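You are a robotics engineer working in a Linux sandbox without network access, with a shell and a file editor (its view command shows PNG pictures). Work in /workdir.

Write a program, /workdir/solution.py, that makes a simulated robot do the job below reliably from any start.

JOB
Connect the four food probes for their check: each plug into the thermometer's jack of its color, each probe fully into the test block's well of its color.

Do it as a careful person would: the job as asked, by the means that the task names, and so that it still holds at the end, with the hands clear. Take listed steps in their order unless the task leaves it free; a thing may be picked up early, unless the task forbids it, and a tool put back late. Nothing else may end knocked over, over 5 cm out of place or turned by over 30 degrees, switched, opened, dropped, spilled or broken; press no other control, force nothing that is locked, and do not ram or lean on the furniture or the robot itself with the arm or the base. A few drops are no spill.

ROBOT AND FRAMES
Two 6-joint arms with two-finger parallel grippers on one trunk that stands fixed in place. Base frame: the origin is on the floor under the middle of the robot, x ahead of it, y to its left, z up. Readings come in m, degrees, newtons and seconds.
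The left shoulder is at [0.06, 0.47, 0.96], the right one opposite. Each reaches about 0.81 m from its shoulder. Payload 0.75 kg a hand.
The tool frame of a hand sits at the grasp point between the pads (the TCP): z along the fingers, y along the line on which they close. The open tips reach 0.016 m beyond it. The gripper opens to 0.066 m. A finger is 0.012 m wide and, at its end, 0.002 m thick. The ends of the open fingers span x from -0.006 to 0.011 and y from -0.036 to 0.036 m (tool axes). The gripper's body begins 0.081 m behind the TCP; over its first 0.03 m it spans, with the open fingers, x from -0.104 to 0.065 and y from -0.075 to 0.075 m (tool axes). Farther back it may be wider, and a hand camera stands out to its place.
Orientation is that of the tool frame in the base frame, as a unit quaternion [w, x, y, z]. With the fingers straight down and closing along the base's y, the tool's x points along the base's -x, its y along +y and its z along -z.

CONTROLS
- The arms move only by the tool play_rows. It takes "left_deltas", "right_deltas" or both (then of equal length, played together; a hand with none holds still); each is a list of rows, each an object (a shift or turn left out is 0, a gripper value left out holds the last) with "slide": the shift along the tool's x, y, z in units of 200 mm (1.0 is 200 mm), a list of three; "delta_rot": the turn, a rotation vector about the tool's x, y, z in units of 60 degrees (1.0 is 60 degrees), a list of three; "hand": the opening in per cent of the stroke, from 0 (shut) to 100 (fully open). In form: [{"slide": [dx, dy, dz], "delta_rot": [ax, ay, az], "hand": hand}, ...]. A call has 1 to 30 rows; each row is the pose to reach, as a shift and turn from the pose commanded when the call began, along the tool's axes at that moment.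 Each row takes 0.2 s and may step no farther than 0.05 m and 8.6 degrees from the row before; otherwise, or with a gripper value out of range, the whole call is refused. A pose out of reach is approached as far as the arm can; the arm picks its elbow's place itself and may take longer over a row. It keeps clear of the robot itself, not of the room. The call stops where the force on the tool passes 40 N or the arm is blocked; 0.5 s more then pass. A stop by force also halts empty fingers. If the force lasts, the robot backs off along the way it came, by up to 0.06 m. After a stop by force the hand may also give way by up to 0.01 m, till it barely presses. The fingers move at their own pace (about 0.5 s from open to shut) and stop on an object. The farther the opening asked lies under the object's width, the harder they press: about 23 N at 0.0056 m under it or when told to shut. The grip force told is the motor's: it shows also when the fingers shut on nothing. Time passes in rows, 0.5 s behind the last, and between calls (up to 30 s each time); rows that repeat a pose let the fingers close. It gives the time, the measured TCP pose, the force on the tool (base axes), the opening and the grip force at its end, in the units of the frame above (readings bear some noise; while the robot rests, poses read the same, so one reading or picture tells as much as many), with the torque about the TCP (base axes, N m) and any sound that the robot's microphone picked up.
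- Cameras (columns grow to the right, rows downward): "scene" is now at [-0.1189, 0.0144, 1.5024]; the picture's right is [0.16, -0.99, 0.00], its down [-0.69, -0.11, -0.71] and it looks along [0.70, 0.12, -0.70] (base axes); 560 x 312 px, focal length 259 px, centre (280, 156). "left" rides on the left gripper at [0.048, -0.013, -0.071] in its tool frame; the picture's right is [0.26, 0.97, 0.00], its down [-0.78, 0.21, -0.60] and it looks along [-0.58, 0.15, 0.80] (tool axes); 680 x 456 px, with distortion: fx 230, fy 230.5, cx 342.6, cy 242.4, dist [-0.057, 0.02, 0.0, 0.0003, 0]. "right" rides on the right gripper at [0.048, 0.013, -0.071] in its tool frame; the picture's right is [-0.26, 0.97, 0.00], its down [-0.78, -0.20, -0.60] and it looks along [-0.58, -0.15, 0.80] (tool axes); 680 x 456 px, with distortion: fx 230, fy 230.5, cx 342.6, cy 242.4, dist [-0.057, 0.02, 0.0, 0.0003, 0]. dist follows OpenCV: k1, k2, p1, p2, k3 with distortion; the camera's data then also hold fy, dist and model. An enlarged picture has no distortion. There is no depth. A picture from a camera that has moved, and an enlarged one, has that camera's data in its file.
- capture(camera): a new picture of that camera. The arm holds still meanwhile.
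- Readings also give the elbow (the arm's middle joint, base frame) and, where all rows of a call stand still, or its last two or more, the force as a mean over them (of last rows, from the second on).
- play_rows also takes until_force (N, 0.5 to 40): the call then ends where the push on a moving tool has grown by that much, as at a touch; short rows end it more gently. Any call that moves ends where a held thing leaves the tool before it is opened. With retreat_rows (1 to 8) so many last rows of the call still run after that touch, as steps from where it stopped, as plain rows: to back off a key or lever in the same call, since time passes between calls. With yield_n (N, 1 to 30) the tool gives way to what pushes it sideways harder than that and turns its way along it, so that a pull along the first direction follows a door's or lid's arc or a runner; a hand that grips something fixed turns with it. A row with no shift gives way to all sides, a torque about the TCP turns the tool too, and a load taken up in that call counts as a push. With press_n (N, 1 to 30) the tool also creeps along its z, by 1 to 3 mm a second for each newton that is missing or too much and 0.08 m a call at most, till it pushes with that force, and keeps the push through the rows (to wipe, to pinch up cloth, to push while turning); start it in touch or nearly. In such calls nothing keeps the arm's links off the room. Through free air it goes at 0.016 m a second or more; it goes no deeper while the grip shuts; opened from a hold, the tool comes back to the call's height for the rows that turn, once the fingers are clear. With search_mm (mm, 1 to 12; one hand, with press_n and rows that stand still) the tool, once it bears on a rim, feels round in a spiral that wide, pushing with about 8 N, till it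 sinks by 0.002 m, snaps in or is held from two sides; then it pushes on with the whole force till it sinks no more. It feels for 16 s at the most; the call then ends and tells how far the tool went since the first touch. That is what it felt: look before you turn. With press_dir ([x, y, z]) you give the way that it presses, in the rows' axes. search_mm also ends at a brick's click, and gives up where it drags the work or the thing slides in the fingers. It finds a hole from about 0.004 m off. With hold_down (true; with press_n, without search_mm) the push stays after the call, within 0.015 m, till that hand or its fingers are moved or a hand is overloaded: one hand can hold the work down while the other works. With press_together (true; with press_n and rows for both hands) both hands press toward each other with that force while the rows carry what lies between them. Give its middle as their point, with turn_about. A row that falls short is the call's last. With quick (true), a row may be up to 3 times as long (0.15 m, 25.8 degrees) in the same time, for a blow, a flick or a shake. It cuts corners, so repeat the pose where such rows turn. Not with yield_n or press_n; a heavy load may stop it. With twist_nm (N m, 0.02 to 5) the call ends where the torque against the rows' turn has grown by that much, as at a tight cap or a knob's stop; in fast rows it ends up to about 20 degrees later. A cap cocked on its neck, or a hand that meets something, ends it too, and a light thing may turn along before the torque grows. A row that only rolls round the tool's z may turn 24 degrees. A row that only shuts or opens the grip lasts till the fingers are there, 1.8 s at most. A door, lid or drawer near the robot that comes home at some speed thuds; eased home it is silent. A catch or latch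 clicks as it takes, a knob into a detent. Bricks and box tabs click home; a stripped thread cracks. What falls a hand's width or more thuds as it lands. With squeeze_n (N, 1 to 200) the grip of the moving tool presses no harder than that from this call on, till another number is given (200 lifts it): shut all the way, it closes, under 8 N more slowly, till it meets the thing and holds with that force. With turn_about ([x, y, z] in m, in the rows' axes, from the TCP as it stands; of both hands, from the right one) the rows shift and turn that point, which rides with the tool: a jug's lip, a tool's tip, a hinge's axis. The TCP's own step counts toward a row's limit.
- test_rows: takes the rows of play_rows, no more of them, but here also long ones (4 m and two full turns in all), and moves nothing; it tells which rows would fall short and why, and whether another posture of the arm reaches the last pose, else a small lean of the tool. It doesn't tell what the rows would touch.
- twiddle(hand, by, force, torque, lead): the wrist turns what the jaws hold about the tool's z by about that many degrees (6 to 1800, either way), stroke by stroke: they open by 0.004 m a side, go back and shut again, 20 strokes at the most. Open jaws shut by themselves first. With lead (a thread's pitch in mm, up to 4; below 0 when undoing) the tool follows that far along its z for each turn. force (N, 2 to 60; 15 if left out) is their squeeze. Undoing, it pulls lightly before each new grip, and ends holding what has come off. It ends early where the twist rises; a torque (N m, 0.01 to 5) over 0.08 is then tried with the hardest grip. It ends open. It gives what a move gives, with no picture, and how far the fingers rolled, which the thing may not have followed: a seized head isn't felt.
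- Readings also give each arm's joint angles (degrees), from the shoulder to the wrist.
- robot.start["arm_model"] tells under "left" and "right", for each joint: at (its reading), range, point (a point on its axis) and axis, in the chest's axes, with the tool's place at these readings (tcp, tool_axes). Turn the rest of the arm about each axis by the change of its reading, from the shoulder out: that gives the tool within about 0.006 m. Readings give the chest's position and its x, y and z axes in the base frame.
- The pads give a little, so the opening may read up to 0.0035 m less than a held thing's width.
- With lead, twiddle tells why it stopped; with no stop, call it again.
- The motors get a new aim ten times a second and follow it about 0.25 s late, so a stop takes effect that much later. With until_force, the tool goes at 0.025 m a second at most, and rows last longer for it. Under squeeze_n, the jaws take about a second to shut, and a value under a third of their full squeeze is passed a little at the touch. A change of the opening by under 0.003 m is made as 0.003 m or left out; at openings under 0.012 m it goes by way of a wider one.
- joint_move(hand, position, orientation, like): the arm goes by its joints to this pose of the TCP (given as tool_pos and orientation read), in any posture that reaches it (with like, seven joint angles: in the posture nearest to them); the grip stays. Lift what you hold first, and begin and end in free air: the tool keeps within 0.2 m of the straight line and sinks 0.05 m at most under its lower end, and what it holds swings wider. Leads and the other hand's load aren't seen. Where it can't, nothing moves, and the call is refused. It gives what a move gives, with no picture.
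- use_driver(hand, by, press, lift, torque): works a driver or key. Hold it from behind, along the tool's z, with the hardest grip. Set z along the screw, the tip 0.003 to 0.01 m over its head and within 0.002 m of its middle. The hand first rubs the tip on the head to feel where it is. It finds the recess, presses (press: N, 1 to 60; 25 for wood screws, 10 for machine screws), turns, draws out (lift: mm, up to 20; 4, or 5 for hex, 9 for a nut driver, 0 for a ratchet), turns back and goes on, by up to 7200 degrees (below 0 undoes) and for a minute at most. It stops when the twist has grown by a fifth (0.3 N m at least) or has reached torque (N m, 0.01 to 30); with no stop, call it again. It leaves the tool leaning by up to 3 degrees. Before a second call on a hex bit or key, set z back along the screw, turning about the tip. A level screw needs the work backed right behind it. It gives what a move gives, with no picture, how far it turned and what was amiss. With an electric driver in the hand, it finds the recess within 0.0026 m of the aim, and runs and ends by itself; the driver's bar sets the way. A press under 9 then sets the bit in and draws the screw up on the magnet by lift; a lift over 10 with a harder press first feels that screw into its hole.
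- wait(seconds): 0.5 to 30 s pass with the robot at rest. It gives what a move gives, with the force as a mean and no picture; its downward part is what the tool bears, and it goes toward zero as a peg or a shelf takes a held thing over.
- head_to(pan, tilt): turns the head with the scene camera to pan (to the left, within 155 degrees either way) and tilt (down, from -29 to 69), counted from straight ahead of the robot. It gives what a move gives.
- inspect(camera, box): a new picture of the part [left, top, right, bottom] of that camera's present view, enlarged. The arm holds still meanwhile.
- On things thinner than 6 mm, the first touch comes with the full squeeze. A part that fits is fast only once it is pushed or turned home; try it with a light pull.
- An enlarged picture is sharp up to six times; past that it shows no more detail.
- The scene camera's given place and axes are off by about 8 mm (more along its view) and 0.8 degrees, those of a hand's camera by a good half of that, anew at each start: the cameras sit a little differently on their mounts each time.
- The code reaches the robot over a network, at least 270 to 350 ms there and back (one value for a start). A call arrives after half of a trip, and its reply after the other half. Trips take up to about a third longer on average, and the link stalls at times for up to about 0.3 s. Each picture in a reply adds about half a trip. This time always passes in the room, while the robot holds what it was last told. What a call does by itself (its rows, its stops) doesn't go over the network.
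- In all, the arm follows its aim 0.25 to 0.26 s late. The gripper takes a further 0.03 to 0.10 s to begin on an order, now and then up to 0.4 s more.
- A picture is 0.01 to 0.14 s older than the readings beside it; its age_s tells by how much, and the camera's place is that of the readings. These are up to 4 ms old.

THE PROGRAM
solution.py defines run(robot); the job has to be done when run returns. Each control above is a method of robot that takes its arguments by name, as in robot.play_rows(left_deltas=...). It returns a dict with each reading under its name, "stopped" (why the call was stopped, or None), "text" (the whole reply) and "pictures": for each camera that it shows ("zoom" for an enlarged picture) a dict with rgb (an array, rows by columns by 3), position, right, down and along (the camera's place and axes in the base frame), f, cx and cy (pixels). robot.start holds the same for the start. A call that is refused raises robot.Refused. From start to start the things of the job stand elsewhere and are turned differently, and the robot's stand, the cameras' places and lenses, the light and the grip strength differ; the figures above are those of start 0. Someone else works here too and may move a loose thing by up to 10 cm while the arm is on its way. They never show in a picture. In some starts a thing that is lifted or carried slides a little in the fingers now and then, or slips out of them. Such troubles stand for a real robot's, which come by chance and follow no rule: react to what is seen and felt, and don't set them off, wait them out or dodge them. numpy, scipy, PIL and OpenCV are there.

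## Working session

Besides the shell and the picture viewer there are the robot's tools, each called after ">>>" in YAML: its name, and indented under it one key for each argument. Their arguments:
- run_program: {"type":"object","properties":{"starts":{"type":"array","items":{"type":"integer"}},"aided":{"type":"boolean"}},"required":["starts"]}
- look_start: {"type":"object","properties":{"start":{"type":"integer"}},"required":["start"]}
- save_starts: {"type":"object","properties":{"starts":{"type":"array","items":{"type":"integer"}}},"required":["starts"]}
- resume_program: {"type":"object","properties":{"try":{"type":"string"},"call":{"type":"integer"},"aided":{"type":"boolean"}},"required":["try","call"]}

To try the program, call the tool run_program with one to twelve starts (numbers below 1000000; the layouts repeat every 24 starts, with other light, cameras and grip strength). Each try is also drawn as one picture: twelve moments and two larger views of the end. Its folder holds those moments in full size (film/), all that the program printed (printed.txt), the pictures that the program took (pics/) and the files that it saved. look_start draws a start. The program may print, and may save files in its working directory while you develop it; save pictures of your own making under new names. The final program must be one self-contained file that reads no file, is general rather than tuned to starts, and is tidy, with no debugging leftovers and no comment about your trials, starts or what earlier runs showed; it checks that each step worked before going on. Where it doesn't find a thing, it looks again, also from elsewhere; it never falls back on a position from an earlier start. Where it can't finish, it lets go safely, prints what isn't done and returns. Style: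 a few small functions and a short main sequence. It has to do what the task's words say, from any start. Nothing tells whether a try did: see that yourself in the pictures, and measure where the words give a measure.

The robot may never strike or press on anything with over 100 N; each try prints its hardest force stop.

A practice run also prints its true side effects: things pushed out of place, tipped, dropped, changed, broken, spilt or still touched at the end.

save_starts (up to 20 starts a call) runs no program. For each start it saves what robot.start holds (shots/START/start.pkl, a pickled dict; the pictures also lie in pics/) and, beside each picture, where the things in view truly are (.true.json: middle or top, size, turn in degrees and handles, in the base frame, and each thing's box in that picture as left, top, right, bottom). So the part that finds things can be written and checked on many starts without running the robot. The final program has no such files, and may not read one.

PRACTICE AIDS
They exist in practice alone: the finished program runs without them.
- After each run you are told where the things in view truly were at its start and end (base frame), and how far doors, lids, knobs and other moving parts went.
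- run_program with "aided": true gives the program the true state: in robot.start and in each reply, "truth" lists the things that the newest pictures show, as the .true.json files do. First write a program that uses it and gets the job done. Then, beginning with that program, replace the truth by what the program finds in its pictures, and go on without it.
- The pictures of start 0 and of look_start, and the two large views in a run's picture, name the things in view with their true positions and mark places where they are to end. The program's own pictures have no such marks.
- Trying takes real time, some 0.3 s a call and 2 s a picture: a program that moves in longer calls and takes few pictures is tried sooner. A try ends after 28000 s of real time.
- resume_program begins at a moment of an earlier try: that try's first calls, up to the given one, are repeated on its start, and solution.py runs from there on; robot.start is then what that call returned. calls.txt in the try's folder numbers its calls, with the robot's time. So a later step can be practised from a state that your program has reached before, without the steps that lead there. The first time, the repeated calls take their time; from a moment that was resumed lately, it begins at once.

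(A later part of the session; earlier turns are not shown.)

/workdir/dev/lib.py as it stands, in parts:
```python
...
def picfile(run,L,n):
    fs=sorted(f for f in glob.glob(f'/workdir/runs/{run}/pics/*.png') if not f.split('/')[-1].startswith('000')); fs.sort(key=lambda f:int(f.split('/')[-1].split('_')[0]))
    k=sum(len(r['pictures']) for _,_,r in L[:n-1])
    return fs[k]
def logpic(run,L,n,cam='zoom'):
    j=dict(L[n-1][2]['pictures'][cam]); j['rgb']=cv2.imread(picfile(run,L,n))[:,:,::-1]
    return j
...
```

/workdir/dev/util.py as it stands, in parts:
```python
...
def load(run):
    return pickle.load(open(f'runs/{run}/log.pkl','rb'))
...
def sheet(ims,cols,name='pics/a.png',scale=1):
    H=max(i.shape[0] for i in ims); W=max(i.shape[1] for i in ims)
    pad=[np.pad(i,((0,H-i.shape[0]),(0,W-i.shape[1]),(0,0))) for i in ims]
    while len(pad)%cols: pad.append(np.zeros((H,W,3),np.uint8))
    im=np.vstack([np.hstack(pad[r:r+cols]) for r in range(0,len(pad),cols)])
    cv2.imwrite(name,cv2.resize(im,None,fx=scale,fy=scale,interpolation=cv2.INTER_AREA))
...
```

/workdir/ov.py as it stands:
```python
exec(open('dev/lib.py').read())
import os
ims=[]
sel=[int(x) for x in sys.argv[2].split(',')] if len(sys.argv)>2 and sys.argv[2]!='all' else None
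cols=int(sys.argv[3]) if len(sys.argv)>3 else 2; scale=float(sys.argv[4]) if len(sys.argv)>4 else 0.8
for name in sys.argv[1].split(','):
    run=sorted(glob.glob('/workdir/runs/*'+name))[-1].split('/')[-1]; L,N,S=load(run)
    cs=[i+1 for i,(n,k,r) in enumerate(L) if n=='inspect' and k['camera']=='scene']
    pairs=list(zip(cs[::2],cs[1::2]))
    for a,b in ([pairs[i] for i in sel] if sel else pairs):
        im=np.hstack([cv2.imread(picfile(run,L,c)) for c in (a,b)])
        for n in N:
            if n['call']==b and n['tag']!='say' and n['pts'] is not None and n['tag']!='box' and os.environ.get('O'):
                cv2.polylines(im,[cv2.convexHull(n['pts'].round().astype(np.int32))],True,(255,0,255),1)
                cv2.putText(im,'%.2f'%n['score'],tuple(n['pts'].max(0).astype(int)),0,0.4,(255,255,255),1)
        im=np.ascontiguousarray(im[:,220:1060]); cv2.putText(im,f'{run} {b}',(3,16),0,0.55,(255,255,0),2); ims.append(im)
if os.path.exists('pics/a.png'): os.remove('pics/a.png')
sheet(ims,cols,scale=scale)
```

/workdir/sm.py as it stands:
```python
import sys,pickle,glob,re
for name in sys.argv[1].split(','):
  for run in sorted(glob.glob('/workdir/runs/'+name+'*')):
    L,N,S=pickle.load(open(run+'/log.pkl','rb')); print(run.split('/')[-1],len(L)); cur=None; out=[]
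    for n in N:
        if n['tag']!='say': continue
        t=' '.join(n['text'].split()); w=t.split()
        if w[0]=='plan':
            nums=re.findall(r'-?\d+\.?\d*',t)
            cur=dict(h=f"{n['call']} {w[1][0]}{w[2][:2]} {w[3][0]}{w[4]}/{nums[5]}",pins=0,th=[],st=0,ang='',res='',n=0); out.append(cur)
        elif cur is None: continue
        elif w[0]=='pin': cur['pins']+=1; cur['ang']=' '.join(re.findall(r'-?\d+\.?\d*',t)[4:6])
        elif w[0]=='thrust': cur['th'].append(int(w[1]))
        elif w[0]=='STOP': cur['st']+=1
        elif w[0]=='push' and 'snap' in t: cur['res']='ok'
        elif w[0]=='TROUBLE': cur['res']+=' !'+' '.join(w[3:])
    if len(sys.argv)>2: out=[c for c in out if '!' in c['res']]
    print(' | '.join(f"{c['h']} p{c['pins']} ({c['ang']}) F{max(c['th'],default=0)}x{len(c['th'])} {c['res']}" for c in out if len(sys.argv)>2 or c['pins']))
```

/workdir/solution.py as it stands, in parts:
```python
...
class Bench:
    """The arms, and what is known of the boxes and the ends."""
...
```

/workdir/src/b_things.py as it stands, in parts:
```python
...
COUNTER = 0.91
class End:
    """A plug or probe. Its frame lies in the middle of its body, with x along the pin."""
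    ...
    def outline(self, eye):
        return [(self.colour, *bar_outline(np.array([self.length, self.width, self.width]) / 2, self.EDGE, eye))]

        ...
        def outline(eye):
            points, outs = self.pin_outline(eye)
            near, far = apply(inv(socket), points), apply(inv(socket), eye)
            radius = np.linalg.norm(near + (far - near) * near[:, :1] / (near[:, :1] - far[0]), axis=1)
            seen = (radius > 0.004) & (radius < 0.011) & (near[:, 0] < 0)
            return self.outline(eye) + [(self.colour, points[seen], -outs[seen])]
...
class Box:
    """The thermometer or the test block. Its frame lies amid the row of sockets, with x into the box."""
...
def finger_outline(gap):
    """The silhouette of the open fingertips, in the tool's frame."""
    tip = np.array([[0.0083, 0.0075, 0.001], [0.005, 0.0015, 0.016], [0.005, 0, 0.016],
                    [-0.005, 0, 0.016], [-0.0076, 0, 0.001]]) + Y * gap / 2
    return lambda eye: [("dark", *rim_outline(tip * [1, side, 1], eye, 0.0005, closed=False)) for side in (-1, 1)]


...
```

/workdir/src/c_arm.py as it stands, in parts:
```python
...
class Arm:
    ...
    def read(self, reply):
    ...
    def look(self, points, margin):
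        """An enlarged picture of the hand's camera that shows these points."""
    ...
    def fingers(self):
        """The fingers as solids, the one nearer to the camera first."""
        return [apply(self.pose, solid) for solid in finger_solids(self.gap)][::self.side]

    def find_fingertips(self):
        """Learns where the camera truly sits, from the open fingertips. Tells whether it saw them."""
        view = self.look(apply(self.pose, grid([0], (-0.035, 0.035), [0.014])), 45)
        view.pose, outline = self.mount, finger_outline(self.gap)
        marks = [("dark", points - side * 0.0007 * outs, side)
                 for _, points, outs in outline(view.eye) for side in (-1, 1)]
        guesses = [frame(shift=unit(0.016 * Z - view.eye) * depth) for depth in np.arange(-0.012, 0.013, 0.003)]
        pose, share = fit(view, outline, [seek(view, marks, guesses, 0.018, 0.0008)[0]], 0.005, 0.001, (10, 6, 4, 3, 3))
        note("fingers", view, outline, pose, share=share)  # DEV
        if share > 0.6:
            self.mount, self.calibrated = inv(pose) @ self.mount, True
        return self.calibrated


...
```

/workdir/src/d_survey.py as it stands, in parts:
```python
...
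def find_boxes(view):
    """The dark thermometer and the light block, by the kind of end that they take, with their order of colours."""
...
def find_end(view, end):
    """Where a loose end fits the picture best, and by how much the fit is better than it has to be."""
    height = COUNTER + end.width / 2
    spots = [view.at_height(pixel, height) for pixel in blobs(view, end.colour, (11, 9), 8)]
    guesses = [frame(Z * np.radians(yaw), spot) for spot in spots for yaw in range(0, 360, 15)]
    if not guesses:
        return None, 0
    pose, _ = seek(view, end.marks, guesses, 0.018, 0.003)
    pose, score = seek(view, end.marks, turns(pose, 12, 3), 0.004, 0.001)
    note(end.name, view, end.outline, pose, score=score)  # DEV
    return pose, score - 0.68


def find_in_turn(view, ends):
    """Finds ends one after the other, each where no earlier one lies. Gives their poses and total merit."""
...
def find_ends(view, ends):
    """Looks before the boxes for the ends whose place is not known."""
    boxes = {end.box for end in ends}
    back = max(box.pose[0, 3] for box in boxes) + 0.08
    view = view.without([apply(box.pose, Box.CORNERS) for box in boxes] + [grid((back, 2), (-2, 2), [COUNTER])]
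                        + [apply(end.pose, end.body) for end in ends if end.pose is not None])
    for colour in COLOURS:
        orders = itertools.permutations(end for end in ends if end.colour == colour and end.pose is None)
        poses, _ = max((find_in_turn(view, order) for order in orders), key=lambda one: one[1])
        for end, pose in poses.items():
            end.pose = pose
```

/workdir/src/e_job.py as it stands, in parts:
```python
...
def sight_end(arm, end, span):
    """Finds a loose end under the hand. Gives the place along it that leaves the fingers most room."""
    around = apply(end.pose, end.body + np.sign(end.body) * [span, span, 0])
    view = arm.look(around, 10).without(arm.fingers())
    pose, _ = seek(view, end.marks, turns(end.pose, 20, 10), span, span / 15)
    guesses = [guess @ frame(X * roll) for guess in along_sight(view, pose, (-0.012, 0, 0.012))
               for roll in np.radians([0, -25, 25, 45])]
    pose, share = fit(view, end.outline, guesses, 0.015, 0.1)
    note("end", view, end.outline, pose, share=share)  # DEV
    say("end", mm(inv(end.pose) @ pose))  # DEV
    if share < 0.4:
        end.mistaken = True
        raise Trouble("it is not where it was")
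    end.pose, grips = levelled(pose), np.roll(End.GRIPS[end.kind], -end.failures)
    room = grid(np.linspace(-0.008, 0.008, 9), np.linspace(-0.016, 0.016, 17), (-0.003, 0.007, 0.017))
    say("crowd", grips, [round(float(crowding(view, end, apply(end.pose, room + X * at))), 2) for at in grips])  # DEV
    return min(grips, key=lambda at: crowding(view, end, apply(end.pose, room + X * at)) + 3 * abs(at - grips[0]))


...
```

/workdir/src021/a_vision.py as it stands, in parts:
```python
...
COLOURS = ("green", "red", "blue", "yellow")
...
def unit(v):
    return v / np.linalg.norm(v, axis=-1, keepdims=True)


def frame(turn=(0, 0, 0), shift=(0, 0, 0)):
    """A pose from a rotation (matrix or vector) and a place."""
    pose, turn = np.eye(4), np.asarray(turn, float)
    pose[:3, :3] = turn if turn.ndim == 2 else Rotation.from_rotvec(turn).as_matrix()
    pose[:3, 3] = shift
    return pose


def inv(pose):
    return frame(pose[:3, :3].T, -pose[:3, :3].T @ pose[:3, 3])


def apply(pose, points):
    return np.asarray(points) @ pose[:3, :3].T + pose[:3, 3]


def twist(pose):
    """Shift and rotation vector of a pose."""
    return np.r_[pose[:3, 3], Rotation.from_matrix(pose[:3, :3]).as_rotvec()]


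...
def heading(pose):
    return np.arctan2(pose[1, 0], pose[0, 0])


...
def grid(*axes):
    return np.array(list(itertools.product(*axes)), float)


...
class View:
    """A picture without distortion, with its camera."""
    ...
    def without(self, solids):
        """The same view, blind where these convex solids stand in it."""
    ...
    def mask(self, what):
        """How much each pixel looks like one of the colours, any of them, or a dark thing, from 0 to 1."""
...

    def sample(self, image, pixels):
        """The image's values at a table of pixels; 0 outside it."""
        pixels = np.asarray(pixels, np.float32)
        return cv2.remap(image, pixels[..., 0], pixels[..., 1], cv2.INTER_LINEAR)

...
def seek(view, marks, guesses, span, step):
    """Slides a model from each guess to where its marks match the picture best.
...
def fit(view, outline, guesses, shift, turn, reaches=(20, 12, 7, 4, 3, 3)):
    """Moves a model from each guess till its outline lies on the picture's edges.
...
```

View /workdir/pics/a.png

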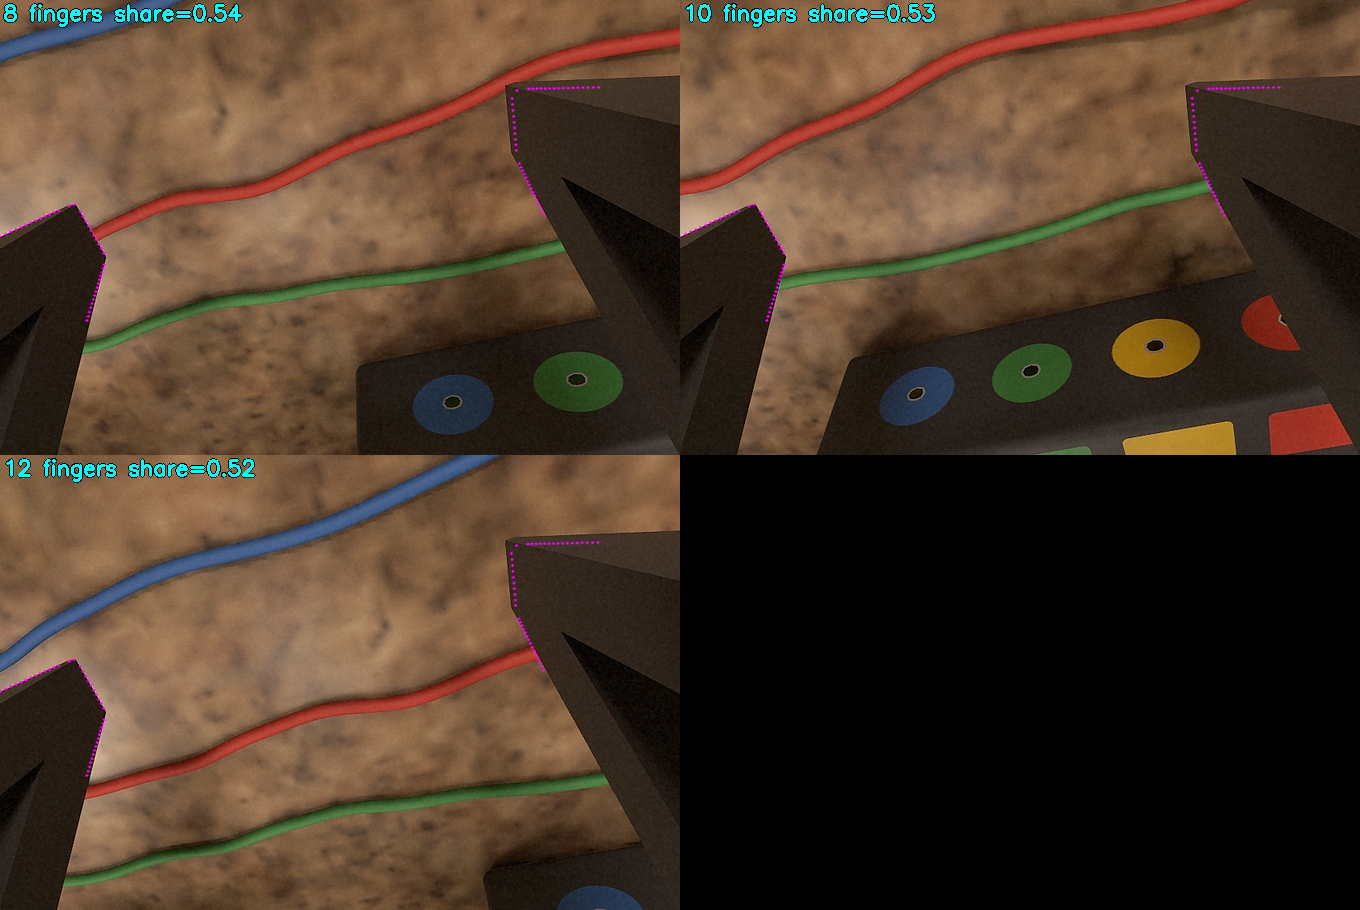

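```bash
cd /workdir && cat dev/chain.py; cat t17.py; ls runs | tail -40 | tr '\n' ' '
```

```text
"""helpers: re-runs the hand-camera measurements of logged runs with the present source."""
class FakeArm:
    fingers=Arm.fingers
    def __init__(s,c,L):
        s.set(c,L); s.hold=c['hold']; s.side=1 if c['side']=='left' else -1
    def set(s,c,L):
        s.pose,s.mount,s.gap,s.c,s.L=c['pose'],c['mount'],c['gap'],c,L
    def look(s,points,margin):
        v=View(logpic(s.c['run'],s.L,s.c['call'])); v.pose=s.pose@s.mount; return v
def episodes(run):
    C,snaps=pickle.load(open(f'/workdir/runs/{run}/cases.pkl','rb')); out=[]; cur=None
    for c in C:
        if c['fn']=='sight_end': cur=None; continue
        if cur is None or cur[-1]['end'][:2]!=c['end'][:2]: cur=[]; out.append(cur)
        cur.append(c)
    return out,snaps
def make_end(c):
    e=End(*c['end'][:2]); e.box=Box(c['box'][0],c['box'][1]); e.box.free=list(c['box'][2]); e.pose=c['end'][2]; return e
def tilt(h): return np.degrees(np.arctan2(h[2,0],-h[0,0]))
exec(open('dev/lib.py').read()); exec(open('dev/chain.py').read())
YS,Y0=map(float,sys.argv[1:3]); res=[]
for run in sorted(glob.glob('runs/020*')):
    run=run[5:]; E,snaps=episodes(run); L,N,S=load(run); print(run)
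    for ep in E:
        f=lambda h:f"({h[0,3]*1e3:.0f} {h[1,3]*1e3:.1f} {h[2,3]*1e3:.0f} {tilt(h):.0f})"
        arm=FakeArm(ep[0],L); out=[]; tips=[]
        for c in ep:
            arm.set(c,L); e=make_end(c); NOTES.clear()
            try:
                if c['fn']=='sight_hold': sight_hold(arm,e); out.append(f(arm.hold)+f"{NOTES[-1]['share']:.1f}")
                else:
                    so,tip=sight_pin(arm,e,*c['args'])
                    if tip[0]>-0.003: tips.append(np.round(tip*1e3,1)); res.append(tip*1e3)
            except Trouble as t: out.append('!'+str(t)[:12])
        print(ep[0]['call'],ep[0]['side'][0],ep[0]['end'][1][0]+ep[0]['end'][0][:2],*out,f(arm.hold),'tips',np.round(apply(inv(arm.hold),Z*.016)*1e3)[::2],*tips)
R=np.array(res); R=R[R[:,0]>4]; print(R.mean(0),R.std(0))
012_start24 012_start25 012_start26 012_start27 012_start28 012_start29 012_start30 012_start31 012_start32 012_start33 012_start34 012_start35 013_start24 014_start24 014_start25 014_start27 014_start28 015_start27 016_start27 017_start51 017_start52 017_start53 017_start61 017_start64 017_start67 018_start67 019_start67 020_start51 020_start52 020_start61 020_start64 020_start67 021_start50 021_start64 022_start76 022_start77 022_start85 022_start88 022_start89 022_start91 
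```

```bash
cd /workdir && cat > t23.py <<'EOF'
exec(open('dev/lib.py').read())
class R: pass
out=[]
for run in sorted(glob.glob('runs/01[47]*')+glob.glob('runs/02*')):
    run=run[5:]; L,N,S=load(run); seen=set()
    for n in N:
        if n['tag']!='fingers': continue
        c=n['call']; name=L[c-1][1]['camera']
        if name in seen: continue
        seen.add(name)
        p=S['pictures'][name]; cam=frame(np.c_[p['right'],p['down'],p['along']],p['position'])
        w,x,y,z=S[name+'_orientation']; mount=inv(frame(Rotation.from_quat([x,y,z,w]).as_matrix(),S[name+'_tool_pos']))@cam
        view=View(logpic(run,L,c)); 
        # zoom camera has the same pose as the whole camera
        gap=[r[name+'_finger_gap'] for _,_,r in L[:c] if name+'_finger_gap' in r][-1]
        view.pose,outline=frame(Rotation.from_matrix(mount[:3,:3]).as_matrix(),mount[:3,3]),finger_outline(gap)
        marks = [("dark", points - side * 0.0007 * outs, side) for _, points, outs in outline(view.eye) for side in (-1, 1)]
        guesses = [frame(shift=unit(0.016 * Z - view.eye) * depth) for depth in np.arange(-0.012, 0.013, 0.003)]
        g=seek(view, marks, guesses, 0.018, 0.0008)[0]
        p0,s0=fit(view, outline, [g], 0.005, 0.001, (10, 6, 4, 3, 3))
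        p1,s1=fit(view, outline, [g], 0.005, float(sys.argv[1]), (14,10, 6, 4, 3, 3))
        t=twist(p1); rc=np.degrees(t[3:]@mount[:3,:3])
        print(run,name[0],'%.2f %.2f'%(s0,s1),np.round(twist(p0)[:3]*1e3,1),np.round(t[:3]*1e3,1),np.round(np.degrees(t[3:]),2),'cam',np.round(rc,2))
        out.append((name=='left',*np.degrees(t[3:]),*rc,*t[:3]*1e3))
O=np.array(out)
for s in (0,1): print(O[O[:,0]==s].mean(0).round(2),O[O[:,0]==s].std(0).round(2))
EOF
python3 t23.py 0.01
```

```text
014_start24 l 0.94 0.96 [-2.7 -2.9  2.2] [-2.8 -3.1  2.2] [-0.19  0.09 -0.23] cam [ 0.04  0.3  -0.06]
014_start24 r 0.70 0.98 [ 8.   4.5 -1.1] [ 7.9  4.5 -1.8] [ 0.63  0.42 -0.26] cam [ 0.25 -0.42 -0.64]
014_start25 l 0.93 0.94 [-5.6  0.6  6. ] [-5.6  0.5  6. ] [-0.28  0.19 -0.04] cam [0.12 0.28 0.15]
014_start25 r 0.96 1.00 [3.3 5.2 1.3] [3.3 5.4 1.3] [0.33 0.05 0.4 ] cam [-0.04 -0.51  0.12]
014_start27 l 0.86 0.95 [ 0.9 -2.8  3. ] [ 0.7 -2.8  3.2] [-0.45  0.3   0.09] cam [0.17 0.36 0.38]
014_start27 r 0.94 0.95 [-3.5  2.5  2.7] [-3.5  2.5  2.7] [0.24 0.01 0.01] cam [-0.05 -0.2  -0.13]
014_start28 l 0.82 0.86 [7.5 2.5 2.8] [7.4 2.3 2.9] [-0.26  0.51 -0.16] cam [0.42 0.4  0.1 ]
014_start28 r 0.66 0.85 [5.3 1.5 4.4] [5.2 1.6 4.7] [ 0.44  0.59 -0.18] cam [ 0.45 -0.36 -0.49]
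017_start51 l 0.92 0.92 [-5.4  0.5  6.6] [-5.4  0.4  6.6] [-0.31 -0.1   0.02] cam [-0.17  0.21  0.18]
017_start51 r 0.66 0.78 [ 0.9 -1.8  8. ] [ 1.1 -1.7  8.5] [ 0.68  0.08 -0.28] cam [-0.1  -0.38 -0.63]
017_start52 r 0.90 0.92 [-0.1 -5.3  1.1] [-0.2 -5.2  1.2] [0.33 0.01 0.08] cam [-0.08 -0.31 -0.13]
017_start52 l 0.80 0.92 [ 8.3 -3.9 -3.4] [ 8.  -4.2 -3.3] [-0.48  0.25 -0.53] cam [ 0.12  0.74 -0.11]
017_start53 l 0.77 0.88 [ 4.3  2.8 -5.6] [ 4.4  2.7 -5.5] [-0.13  0.09 -0.35] cam [ 0.06  0.33 -0.2 ]
017_start53 r 0.79 0.86 [ 4.8 -0.4  4.6] [ 4.7 -0.4  5.1] [0.45 0.06 0.04] cam [-0.06 -0.38 -0.24]
017_start61 r 0.96 0.99 [5.  3.5 3.7] [4.9 3.7 3.8] [0.45 0.46 0.25] cam [ 0.32 -0.59 -0.13]
017_start61 l 0.83 0.87 [ 7.1  2.9 -4.9] [ 7.1  2.7 -4.9] [-0.37 -0.06 -0.06] cam [-0.15  0.31  0.15]
017_start64 r 0.93 0.95 [3.3 0.1 4.5] [3.2 0.2 4.5] [ 0.38  0.27 -0.03] cam [ 0.16 -0.33 -0.28]
017_start64 l 0.94 0.99 [ 4.7 -1.8  7.1] [ 4.6 -2.   7.2] [-0.54  0.42 -0.13] cam [0.27 0.58 0.27]
017_start67 r 0.59 0.93 [-2.6  6.   5.8] [-2.6  6.   4.7] [ 0.61 -0.14 -0.6 ] cam [-0.29 -0.09 -0.82]
017_start67 l 0.81 0.98 [ 7.9 -1.9 -3.2] [ 7.9 -2.  -3.4] [-0.7   0.25 -0.  ] cam [0.06 0.6  0.44]
020_start51 l 0.91 0.92 [-5.4  0.5  6.6] [-5.4  0.4  6.6] [-0.32 -0.11  0.02] cam [-0.19  0.22  0.18]
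020_start51 r 0.82 0.95 [ 1.1 -1.6  7.7] [ 0.9 -1.7  8.4] [ 0.51  0.28 -0.11] cam [ 0.14 -0.39 -0.42]
020_start52 r 0.88 0.90 [-0.1 -5.3  1.1] [-0.1 -5.2  1.2] [ 0.27 -0.03  0.05] cam [-0.1  -0.24 -0.11]
020_start52 l 0.81 0.88 [ 8.3 -3.9 -3.4] [ 8.1 -4.2 -3.3] [-0.44  0.16 -0.45] cam [ 0.04  0.65 -0.09]
020_start61 r 0.95 0.99 [5.  3.5 3.7] [4.9 3.7 3.8] [0.47 0.47 0.29] cam [ 0.33 -0.64 -0.11]
020_start61 l 0.85 0.89 [ 7.1  2.8 -4.9] [ 7.   2.7 -4.8] [-0.43 -0.05 -0.09] cam [-0.16  0.38  0.17]
020_start64 r 0.96 0.98 [3.2 0.1 4.5] [3.2 0.2 4.5] [0.44 0.21 0.05] cam [ 0.09 -0.41 -0.25]
020_start64 l 0.94 0.98 [ 4.7 -1.8  7.1] [ 4.6 -2.   7.2] [-0.53  0.42 -0.12] cam [0.27 0.57 0.27]
020_start67 r 0.66 0.96 [-2.7  6.2  3.6] [-2.6  6.   4.7] [ 0.6  -0.16 -0.63] cam [-0.3  -0.05 -0.83]
020_start67 l 0.80 0.98 [ 7.9 -1.9 -3.1] [ 7.9 -2.  -3.4] [-0.71  0.24 -0.01] cam [0.05 0.61 0.44]
021_start50 l 0.82 0.96 [ 0.6 -1.1  4.5] [ 0.4 -1.1  4.9] [-0.53  0.42  0.09] cam [0.27 0.44 0.45]
021_start50 r 0.93 0.98 [ 9.1  0.9 -1.9] [ 9.   1.2 -1.8] [0.51 0.32 0.39] cam [ 0.18 -0.69 -0.03]
021_start64 r 0.95 0.98 [3.2 0.1 4.4] [3.2 0.2 4.5] [0.44 0.2  0.04] cam [ 0.08 -0.41 -0.25]
021_start64 l 0.94 0.98 [ 4.7 -1.8  7.1] [ 4.6 -2.   7.2] [-0.53  0.41 -0.12] cam [0.26 0.57 0.27]
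022_start76 r 0.76 0.94 [ 4.6  2.2 -1.6] [ 4.7  2.5 -1.4] [0.32 0.24 0.56] cam [ 0.15 -0.64  0.23]
022_start76 l 0.80 0.90 [-1.1  1.5  3.5] [-1.3  1.6  4.1] [-0.45  0.09  0.04] cam [-0.03  0.35  0.31]
022_start77 l 0.84 0.89 [3.6 2.7 1.1] [3.6 2.7 1.2] [-0.39 -0.09  0.07] cam [-0.18  0.24  0.27]
022_start77 r 0.99 1.00 [ 4.   7.5 -4.2] [ 4.   7.6 -4.1] [0.41 0.07 0.11] cam [-0.03 -0.4  -0.16]
022_start85 r 0.54 0.90 [10.4 -3.1 -2.6] [10.5 -3.2 -1.4] [ 0.86  0.18 -0.6 ] cam [-0.05 -0.35 -1.  ]
022_start88 l 0.91 0.98 [ 3.  -2.1  1.3] [ 3.  -2.2  1.4] [-0.27  0.15 -0.42] cam [ 0.08  0.49 -0.15]
022_start88 r 0.61 0.93 [ 2.8 -1.5 -4.7] [ 2.8 -1.7 -3.6] [ 0.69  0.05 -0.39] cam [-0.13 -0.31 -0.71]
022_start89 r 0.71 0.88 [ 6.5 -2.2 -5. ] [ 6.5 -2.1 -5.4] [ 0.59  0.14 -0.07] cam [-0.01 -0.45 -0.41]
022_start89 l 0.93 0.99 [ 7.6 -3.7 -3.6] [ 7.5 -3.9 -3.4] [-0.52  0.52 -0.18] cam [0.37 0.62 0.23]
022_start91 r 0.95 0.98 [ 3.1  4.4 -0.1] [ 3.1  4.6 -0. ] [0.29 0.25 0.35] cam [ 0.17 -0.48  0.07]
022_start91 l 0.83 0.85 [9.  5.  8.5] [8.9 4.9 8.6] [-0.25  0.26 -0.06] cam [0.19 0.29 0.13]
[ 0.    0.48  0.17 -0.02  0.05 -0.39 -0.32  3.21  1.25  1.92] [0.   0.15 0.19 0.32 0.19 0.16 0.32 3.49 3.54 3.74]
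[ 1.   -0.41  0.2  -0.12  0.09  0.43  0.17  3.42 -0.48  1.69] [0.   0.15 0.2  0.17 0.18 0.16 0.19 4.73 2.61 4.74]
```

```bash
cd /workdir && python3 - <<'EOF'
s=open('src/c_arm.py').read()
s=s.replace('''        pose, share = fit(view, outline, [seek(view, marks, guesses, 0.018, 0.0008)[0]], 0.005, 0.001, (10, 6, 4, 3, 3))
''','''        pose, _ = seek(view, marks, guesses, 0.02, 0.0008)
        pose, share = fit(view, outline, [pose], 0.005, 0.01, (14, 10, 6, 4, 3, 3))
''').replace("if share > 0.6:","if share > 0.5:")
open('src/c_arm.py','w').write(s)
import pickle
L,N,S=pickle.load(open('runs/022_start89/log.pkl','rb'))
print([(n['call'],L[n['call']-1][1]['camera'][0],round(float(n['score']),2)) for n in N if n['tag']=='blue probe'])
EOF
O=1 python3 ov.py 022_start89 0,6,7,10 2 0.9
```

```text
[(6, 's', 0.96), (6, 's', 0.96), (43, 's', 0.96), (43, 's', 0.96), (90, 's', 0.95), (131, 's', 0.95), (172, 's', 0.95), (212, 's', 0.95), (234, 's', 0.95), (275, 's', 0.92), (319, 's', 0.51), (321, 'l', 0.5), (324, 'r', 0.65), (329, 's', 0.52), (331, 'l', 0.51), (334, 'r', 0.64), (339, 's', 0.51), (381, 's', 0.55), (383, 'l', 0.66), (386, 'r', 0.57), (391, 's', 0.55), (393, 'l', 0.67), (396, 'r', 0.59), (401, 's', 0.55), (403, 'l', 0.66), (406, 'r', 0.57), (411, 's', 0.55), (413, 'l', 0.67), (416, 'r', 0.59), (421, 's', 0.55)]
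```

View /workdir/pics/a.png

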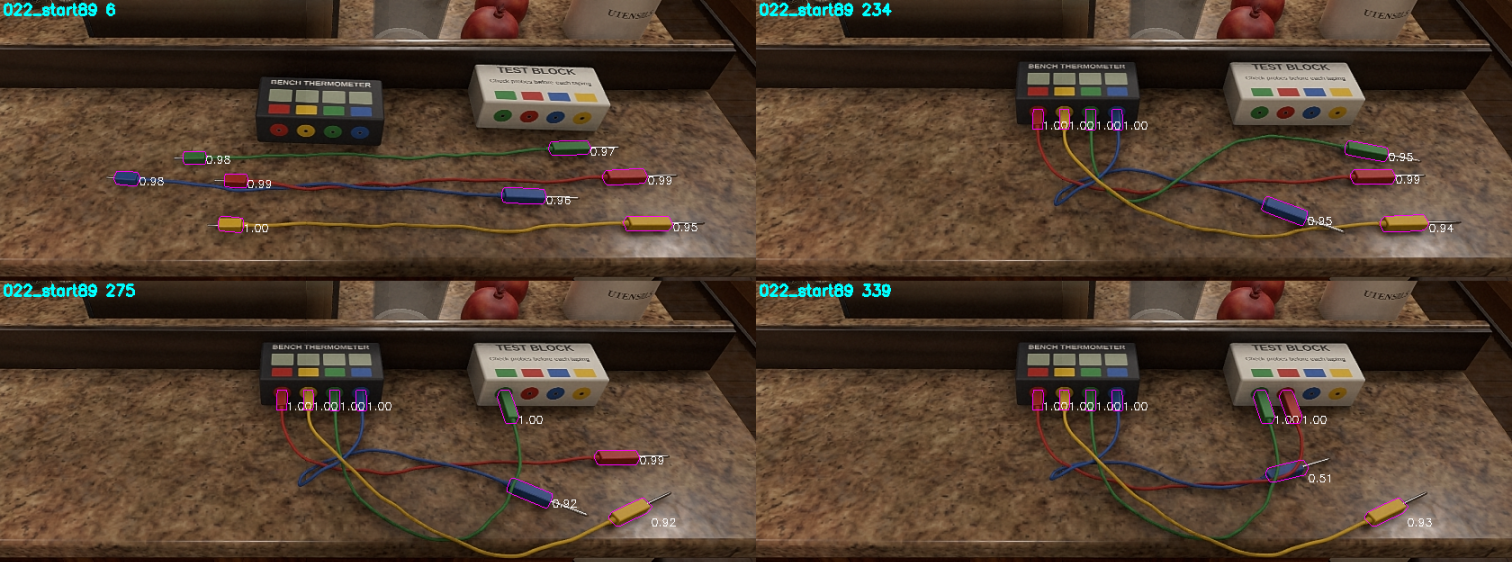

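```bash
cd /workdir && python3 - <<'EOF'
exec(open('dev/lib.py').read())
run='022_start89'; L,N,S=load(run)
ims=[]
for c,box in ((393,None),(396,None),(391,None),(339,None)):
    n=[n for n in N if n['call']==c and n['tag']=='blue probe'][0]
    im=cv2.imread(picfile(run,L,c)); 
    if L[c-1][1]['camera']=='scene': im=np.hstack([cv2.imread(picfile(run,L,c-1)),im])
    m=n['pts'].mean(0).astype(int); print(m,im.shape)
    x0,y0=max(m[0]-80,0),max(m[1]-55,0)
    ims.append(cv2.resize(im[y0:y0+110,x0:x0+160],None,fx=4,fy=4,interpolation=cv2.INTER_CUBIC))
sheet(ims,2,scale=1)
EOF
```

```text
[110  63] (455, 680, 3)
[561  63] (455, 680, 3)
[561 199] (312, 1120, 3)
[809 211] (312, 1120, 3)
```

View /workdir/pics/a.png

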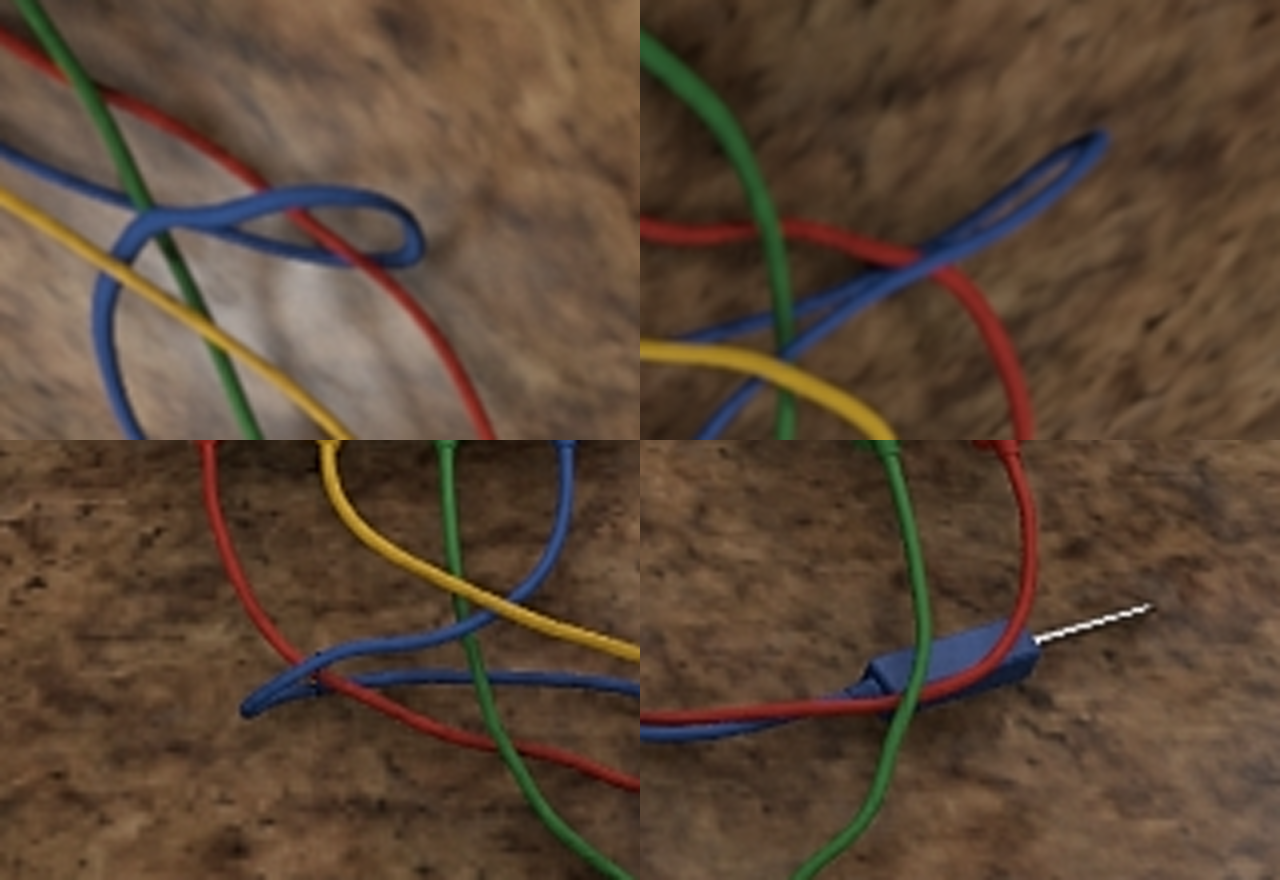

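```bash
cd /workdir && python3 - <<'EOF'
s=open('src/a_vision.py').read()
s=s.replace('''    def sample(self, image, pixels):''','''    def uncovered(self, colour):
        """The same view, with a colour filled in where leads of other colours lie over it."""
        view = copy.copy(self)
        others = np.max([self.mask(other) for other in COLOURS if other != colour], 0)
        cover = cv2.dilate(np.uint8(others > 0.4), np.ones((3, 3), np.uint8), iterations=2)
        filled = cv2.inpaint(np.uint8(255 * self.mask(colour)), cover, 3, cv2.INPAINT_TELEA)
        view.masks = {**self.masks, colour: np.maximum(self.mask(colour), filled / np.float32(255))}
        return view

    def sample(self, image, pixels):''')
open('src/a_vision.py','w').write(s)
EOF
cat > t24.py <<'EOF'
exec(open('dev/lib.py').read())
import time
run='022_start89'; L,N,S=load(run)
for c in (275,319,339,391,321,324,393,396):
    if L[c-1][1]['camera']=='scene':
        t=[logpic(run,L,n) for n in (c-1,c)]; view=View({**t[0],'rgb':np.hstack([x['rgb'] for x in t])})
        bx=find_boxes(view); view=view.without([apply(b.pose,Box.CORNERS) for b in bx.values()]+[grid((0.52, 2), (-2, 2), [COUNTER])])
    else:
        view=View(logpic(run,L,c)).without([apply(b.pose,Box.CORNERS) for b in bx.values()])
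    e=End('probe','blue'); t0=time.time()
    for v in (view,view.uncovered('blue')):
        p,m=find_end(v,e); print(c,np.round(p[:2,3],3),round(np.degrees(heading(p))),round(m+.68,2),end='   ')
    print(round(time.time()-t0,2))
    if c==391: cv2.imwrite('pics/a.png',cv2.resize(np.vstack([view.mask('blue'),v.mask('blue')])[:,450:950]*255,None,fx=2,fy=2))
EOF
python3 t24.py
```

```text
275 [ 0.28  -0.272] -120 0.92   275 [ 0.281 -0.271] -120 0.94   0.36
319 [ 0.312 -0.283] -75 0.51   319 [ 0.312 -0.284] -72 0.72   0.34
339 [ 0.312 -0.283] -75 0.51   339 [ 0.312 -0.284] -72 0.72   0.33
391 [ 0.329 -0.001] 108 0.55   391 [ 0.329 -0.   ] 108 0.56   0.34
321 [0.313 0.019] 105 0.48   321 [0.312 0.02 ] 105 0.45   0.39
324 [ 0.301 -0.297] -72 0.65   324 [ 0.301 -0.298] -69 0.92   0.39
393 [0.325 0.021] 105 0.61   393 [0.325 0.02 ] 105 0.63   0.41
396 [ 0.307 -0.01 ] 117 0.57   396 [ 0.302 -0.302] -72 0.8   0.4[ WARN:0@5.188] global loadsave.cpp:1063 imwrite_ Unsupported depth image for selected encoder is fallbacked to CV_8U.
```

View /workdir/pics/a.png

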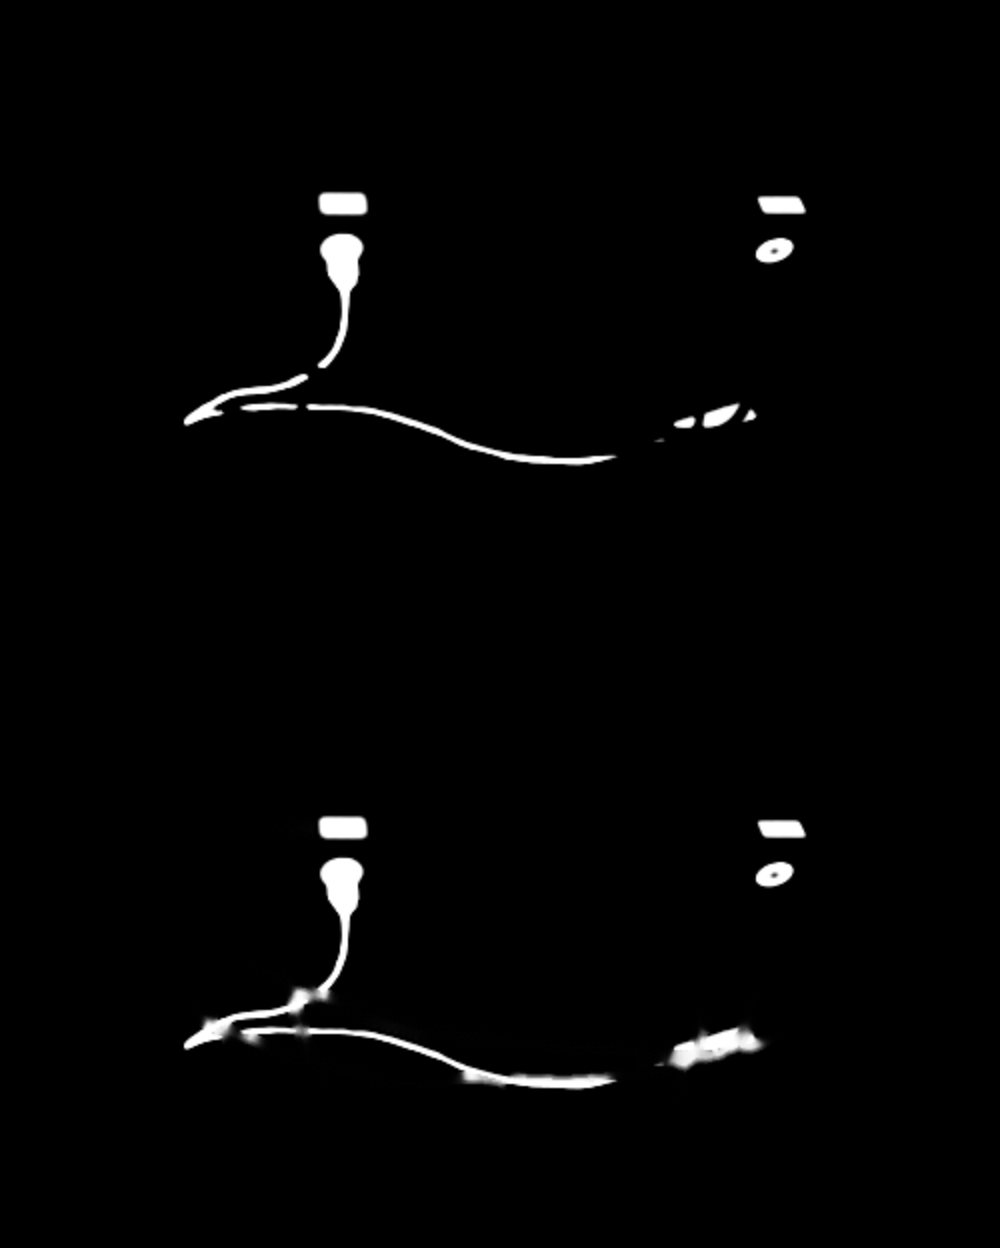

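```bash
cd /workdir && python3 - <<'EOF'
def sub(fn, a, b):
    s=open(fn).read(); assert s.count(a)==1,(fn,a,s.count(a)); open(fn,'w').write(s.replace(a,b))
D='src/d_survey.py'; E='src/e_job.py'
sub(D,'''        poses, _ = max((find_in_turn(view, order) for order in orders), key=lambda one: one[1])''','''        bare = view.uncovered(colour)
        poses, _ = max((find_in_turn(bare, order) for order in orders), key=lambda one: one[1])''')
sub(D,'return pose, score - 0.68','return pose, score - 0.68 + 0.03 * end.failures')
sub(E,'view = arm.look(around, 10).without(arm.fingers())\n    pose, _ = seek(view, end.marks','view = arm.look(around, 10).without(arm.fingers()).uncovered(end.colour)\n    pose, _ = seek(view, end.marks')
EOF
cat mkx.sh; ls dev; tail -n 30 dev/x*.py | tail -50; python3 lg.py 022_start89 310 322
```

```text
#!/bin/bash
# mkx.sh RUN CALL experiment.py : the run's own program, replayed, then the experiment
cd /workdir; (cat runs/$1/solution.py; echo; echo "RUN, CALL = '$1', $2"; cat $3 dev/replay.py) > solution.py
arm.py
cases.py
chain.py
e1.py
e2.py
e3.py
e4.py
e5.py
e6.py
e7.py
e8.py
fingers.pkl
force1.py
kin.py
lib.py
lib0.py
replay.py
shape.py
sol_014.py
src_014
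util.py
vis.py
x1.py
x2.py
==> dev/x1.py <==
def experiment(v):
    arm,end,push,socket=v['arm'],v['end'],v['Push'],v['end'].socket
    n0=len(NOTES)
    held=arm.pose@arm.hold
    turn=-twist(held@inv(socket))[3:]*[0,1,1]
    print('turn',np.degrees(turn))
    push.aim=turned(push.aim,turn*1.0,apply(held,X*0.018)-push.way*push.gone)
    push.play(path(arm.aim,push.ahead(0.002,4),0.008))
    sight_pin(arm,end,socket)
    push.home(push.gone+0.02)
    sight_pin(arm,end,socket)
    show(n0)

==> dev/x2.py <==
def experiment(v):
    arm,end,push,socket=v['arm'],v['end'],v['Push'],v['end'].socket
    def play(poses,**k):
        aims=[arm.drawn_in(p,0.002) for p in poses]
        steps=[twist(arm.skew@inv(arm.aim)@a@inv(arm.skew)) for a in aims]
        rows=[{"slide":(s[:3]/0.2).tolist(),"delta_rot":(np.degrees(s[3:])/60).tolist()} for s in steps]
        t0=r0[0]
        r=arm.robot.play_rows(**{arm.name+'_deltas':rows},**k); arm.read(r); arm.aim=arm.pose if r['stopped'] else aims[-1]
        r0[0]=r['time_s']
        push.gone=(arm.pose[:3,3]-push.start)@push.way
        print(len(rows),'t %.1f'%(r['time_s']-t0),np.round((arm.pose[:3,3]-push.start)*1e3,1),arm.force-push.idle,arm.heard,(r['stopped'] or '')[:70])
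        return 'snap' in arm.heard
    r0=[191.2]
    for F in (12,18,21):
        print('slow',F,mm(inv(arm.pose)@push.ahead(0.003,F))); play(path(arm.aim,push.ahead(0.003,F),0.02))
    play(path(arm.aim,push.ahead(0.003,10),0.04))
    for F in (30,36,42,48,54):
        peak=push.ahead(0.003,F); print('quick',F,mm(inv(arm.pose)@peak))
        n=1 if F<45 else 2
        mid=[push.ahead(0.003,F/2+4)] if n==2 else []
        if play(mid+[peak,peak,peak]+mid+[push.ahead(0.003,10)]*2,quick=True): break
        play(path(arm.aim,push.ahead(0.003,10),0.04))
310 push [45.9 1.7 -1. ] [-13.4 -1.8 1.1] snap 0.188
311 ease [45.7 1.7 -1.2] [-4.3 -1.8 7.8]
319 rest probe -0.0002
```

```bash
cd /workdir && cat dev/replay.py; cat > mkr.sh <<'EOF'
#!/bin/bash
# mkr.sh RUN CALL : the present source, going on from a moment of RUN where both hands are empty
cd /workdir; (cat src/[a-y]_*.py src/z_dev.py; echo; echo "RUN, CALL = '$1', $2"; cat dev/resume.py) > solution.py
EOF
chmod +x mkr.sh; cat > dev/resume.py <<'EOF'
_L,_N,_S=pickle.load(open(f'/workdir/runs/{RUN}/log.pkl','rb'))
for _p in _S['pictures'].values(): _p['rgb']=np.zeros((456,680,3))
_init=Bench.__init__
def _init2(self,robot):
    now=robot.start; robot.start=_S; _init(self,robot)
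    last=[r for _,_,r in _L[:CALL] if 'left_tool_pos' in r][-1]
    for arm in self.arms: arm.read(last); arm.aim=arm.pose
    for end in self.ends: end.short=0
    self.rests=dict.fromkeys(End.SIZES,0.0)
Bench.__init__=_init2
EOF
./mkr.sh 022_start89 315; sed -n 312,320p runs/022_start89/calls.txt | cut -c1-100
```

```text
import glob, sys
class Done(BaseException): pass
class Replay:
    """Serves the first n logged replies, then hands the program's state to an experiment."""
    def __init__(s, robot, run, n, experiment):
        s.robot, s.n, s.i, s.k, s.experiment, s.state = robot, n, 0, 0, experiment, 'replay'
        s.L, _, start = pickle.load(open(f'/workdir/runs/{run}/log.pkl', 'rb'))
        s.files = sorted((f for f in glob.glob(f'/workdir/runs/{run}/pics/*.png') if not f.split('/')[-1].startswith('000')),key=lambda f:int(f.split('/')[-1].split('_')[0]))
        s.start = start
        for c, p in start['pictures'].items(): p['rgb'] = np.zeros((456, 680, 3), np.uint8) if c != 'scene' else np.zeros((312, 560, 3), np.uint8)
        s.Refused = getattr(robot, 'Refused', KeyError)
    def __getattr__(s, name):
        def call(**k):
            if s.state == 'dead': raise Done()
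            if s.state == 'replay' and s.i == s.n:
                s.state = 'live'
                if s.experiment:
                    f, v = sys._getframe(), {}
                    while f:
                        for a, b in f.f_locals.items():
                            v.setdefault(a, b); v.setdefault(type(b).__name__, b)
                        f = f.f_back
                    try: s.experiment(v)
                    finally: s.state = 'dead'
                    raise Done()
            if s.state == 'live': return getattr(s.robot, name)(**k)
            nm, _, r = s.L[s.i]; s.i += 1
            assert nm == name, (s.i, nm, name)
            r = {**r, 'pictures': {c: dict(p) for c, p in r['pictures'].items()}}
            for p in r['pictures'].values():
                p['rgb'] = cv2.imread(s.files[s.k])[:, :, ::-1]; s.k += 1
            return r
        return call
def show(n0):
    for n in NOTES[n0:]:
        if n['tag'] == 'say': print(' '.join(n['text'].split()).replace('; the commanded pose is now the measured one', ''))
def run(robot):
    try: _run(Replay(Recorder(robot), RUN, CALL, experiment))
    except Done: pass
    finally: pickle.dump((LOG, NOTES, {}), open('log.pkl', 'wb'))
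312 489.8 s play_rows
313 491.0 s play_rows
314 492.7 s play_rows
315 495.2 s play_rows
316 496.7 s head_to
317 497.1 s capture
318 497.6 s inspect
319 498.2 s inspect
320 502.0 s play_rows
```

>>> resume_program:
  try: "022_start89"
  call: 315

```text
start 89: the program ran to its end; ended at 705 s after 138 calls; force stops 0; side effects: none; picture: runs/023_start89/film.png
truly, at the start (base frame, m): yellow lead middle [0.269, -0.162, 0.913]; yellow plug middle [0.267, 0.088, 0.916], turned -70.0 degrees; yellow probe middle [0.271, -0.438, 0.917], turned -149.0 degrees; blue lead middle [0.326, -0.023, 0.914]; blue plug middle [0.338, 0.227, 0.916], turned -20.0 degrees; blue probe middle [0.309, -0.298, 0.917], turned 130.0 degrees; red lead middle [0.334, -0.162, 0.913]; red plug middle [0.334, 0.087, 0.917], turned -94.0 degrees; red probe middle [0.342, -0.439, 0.917], turned 71.0 degrees; green lead middle [0.381, -0.105, 0.913]; green plug middle [0.372, 0.145, 0.916], turned -61.0 degrees; green probe middle [0.39, -0.382, 0.917], turned -101.0 degrees; test block middle [0.466, -0.332, 0.938], turned -92.0 degrees; bench thermometer middle [0.438, -0.025, 0.938], turned -92.0 degrees; measuring jug middle [0.625, -0.16, 0.982], turned 20.0 degrees; pomegranate middle [0.6, -0.295, 0.954], turned -90.0 degrees
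truly, at the end (base frame, m): yellow lead middle [0.33, -0.207, 0.943]; yellow plug middle [0.401, -0.037, 0.94], turned 102.0 degrees; yellow probe middle [0.427, -0.387, 0.94], turned 147.0 degrees; blue lead middle [0.328, -0.194, 0.933]; blue plug middle [0.419, -0.106, 0.94], turned -76.0 degrees; blue probe middle [0.428, -0.351, 0.94], turned -162.0 degrees; red lead middle [0.293, -0.175, 0.924]; red plug middle [0.392, -0.002, 0.94], turned -74.0 degrees; red probe middle [0.428, -0.315, 0.94], turned 91.0 degrees; green lead middle [0.367, -0.256, 0.941]; green plug middle [0.409, -0.072, 0.94], turned -74.0 degrees; green probe middle [0.428, -0.279, 0.94], turned -86.0 degrees; test block middle [0.474, -0.333, 0.938], turned -90.0 degrees; utensil crock middle [0.65, -0.5, 0.99], turned -90.0 degrees
blue probe: another lead is caught on it
blue probe: something lies in the fingers' way
All plugs and probes are seated.
```

```bash
cd /workdir && python3 sm.py 023 | cut -c1-600; O=1 python3 ov.py 023_start89 all 2 0.9
```

```text
023_start89 138
46 ypr r12/0. p3 (-0.5 0.1) F15x4 ok | 87 bpr r12/0. p5 (0.2 0.5) F35x10 ok
```

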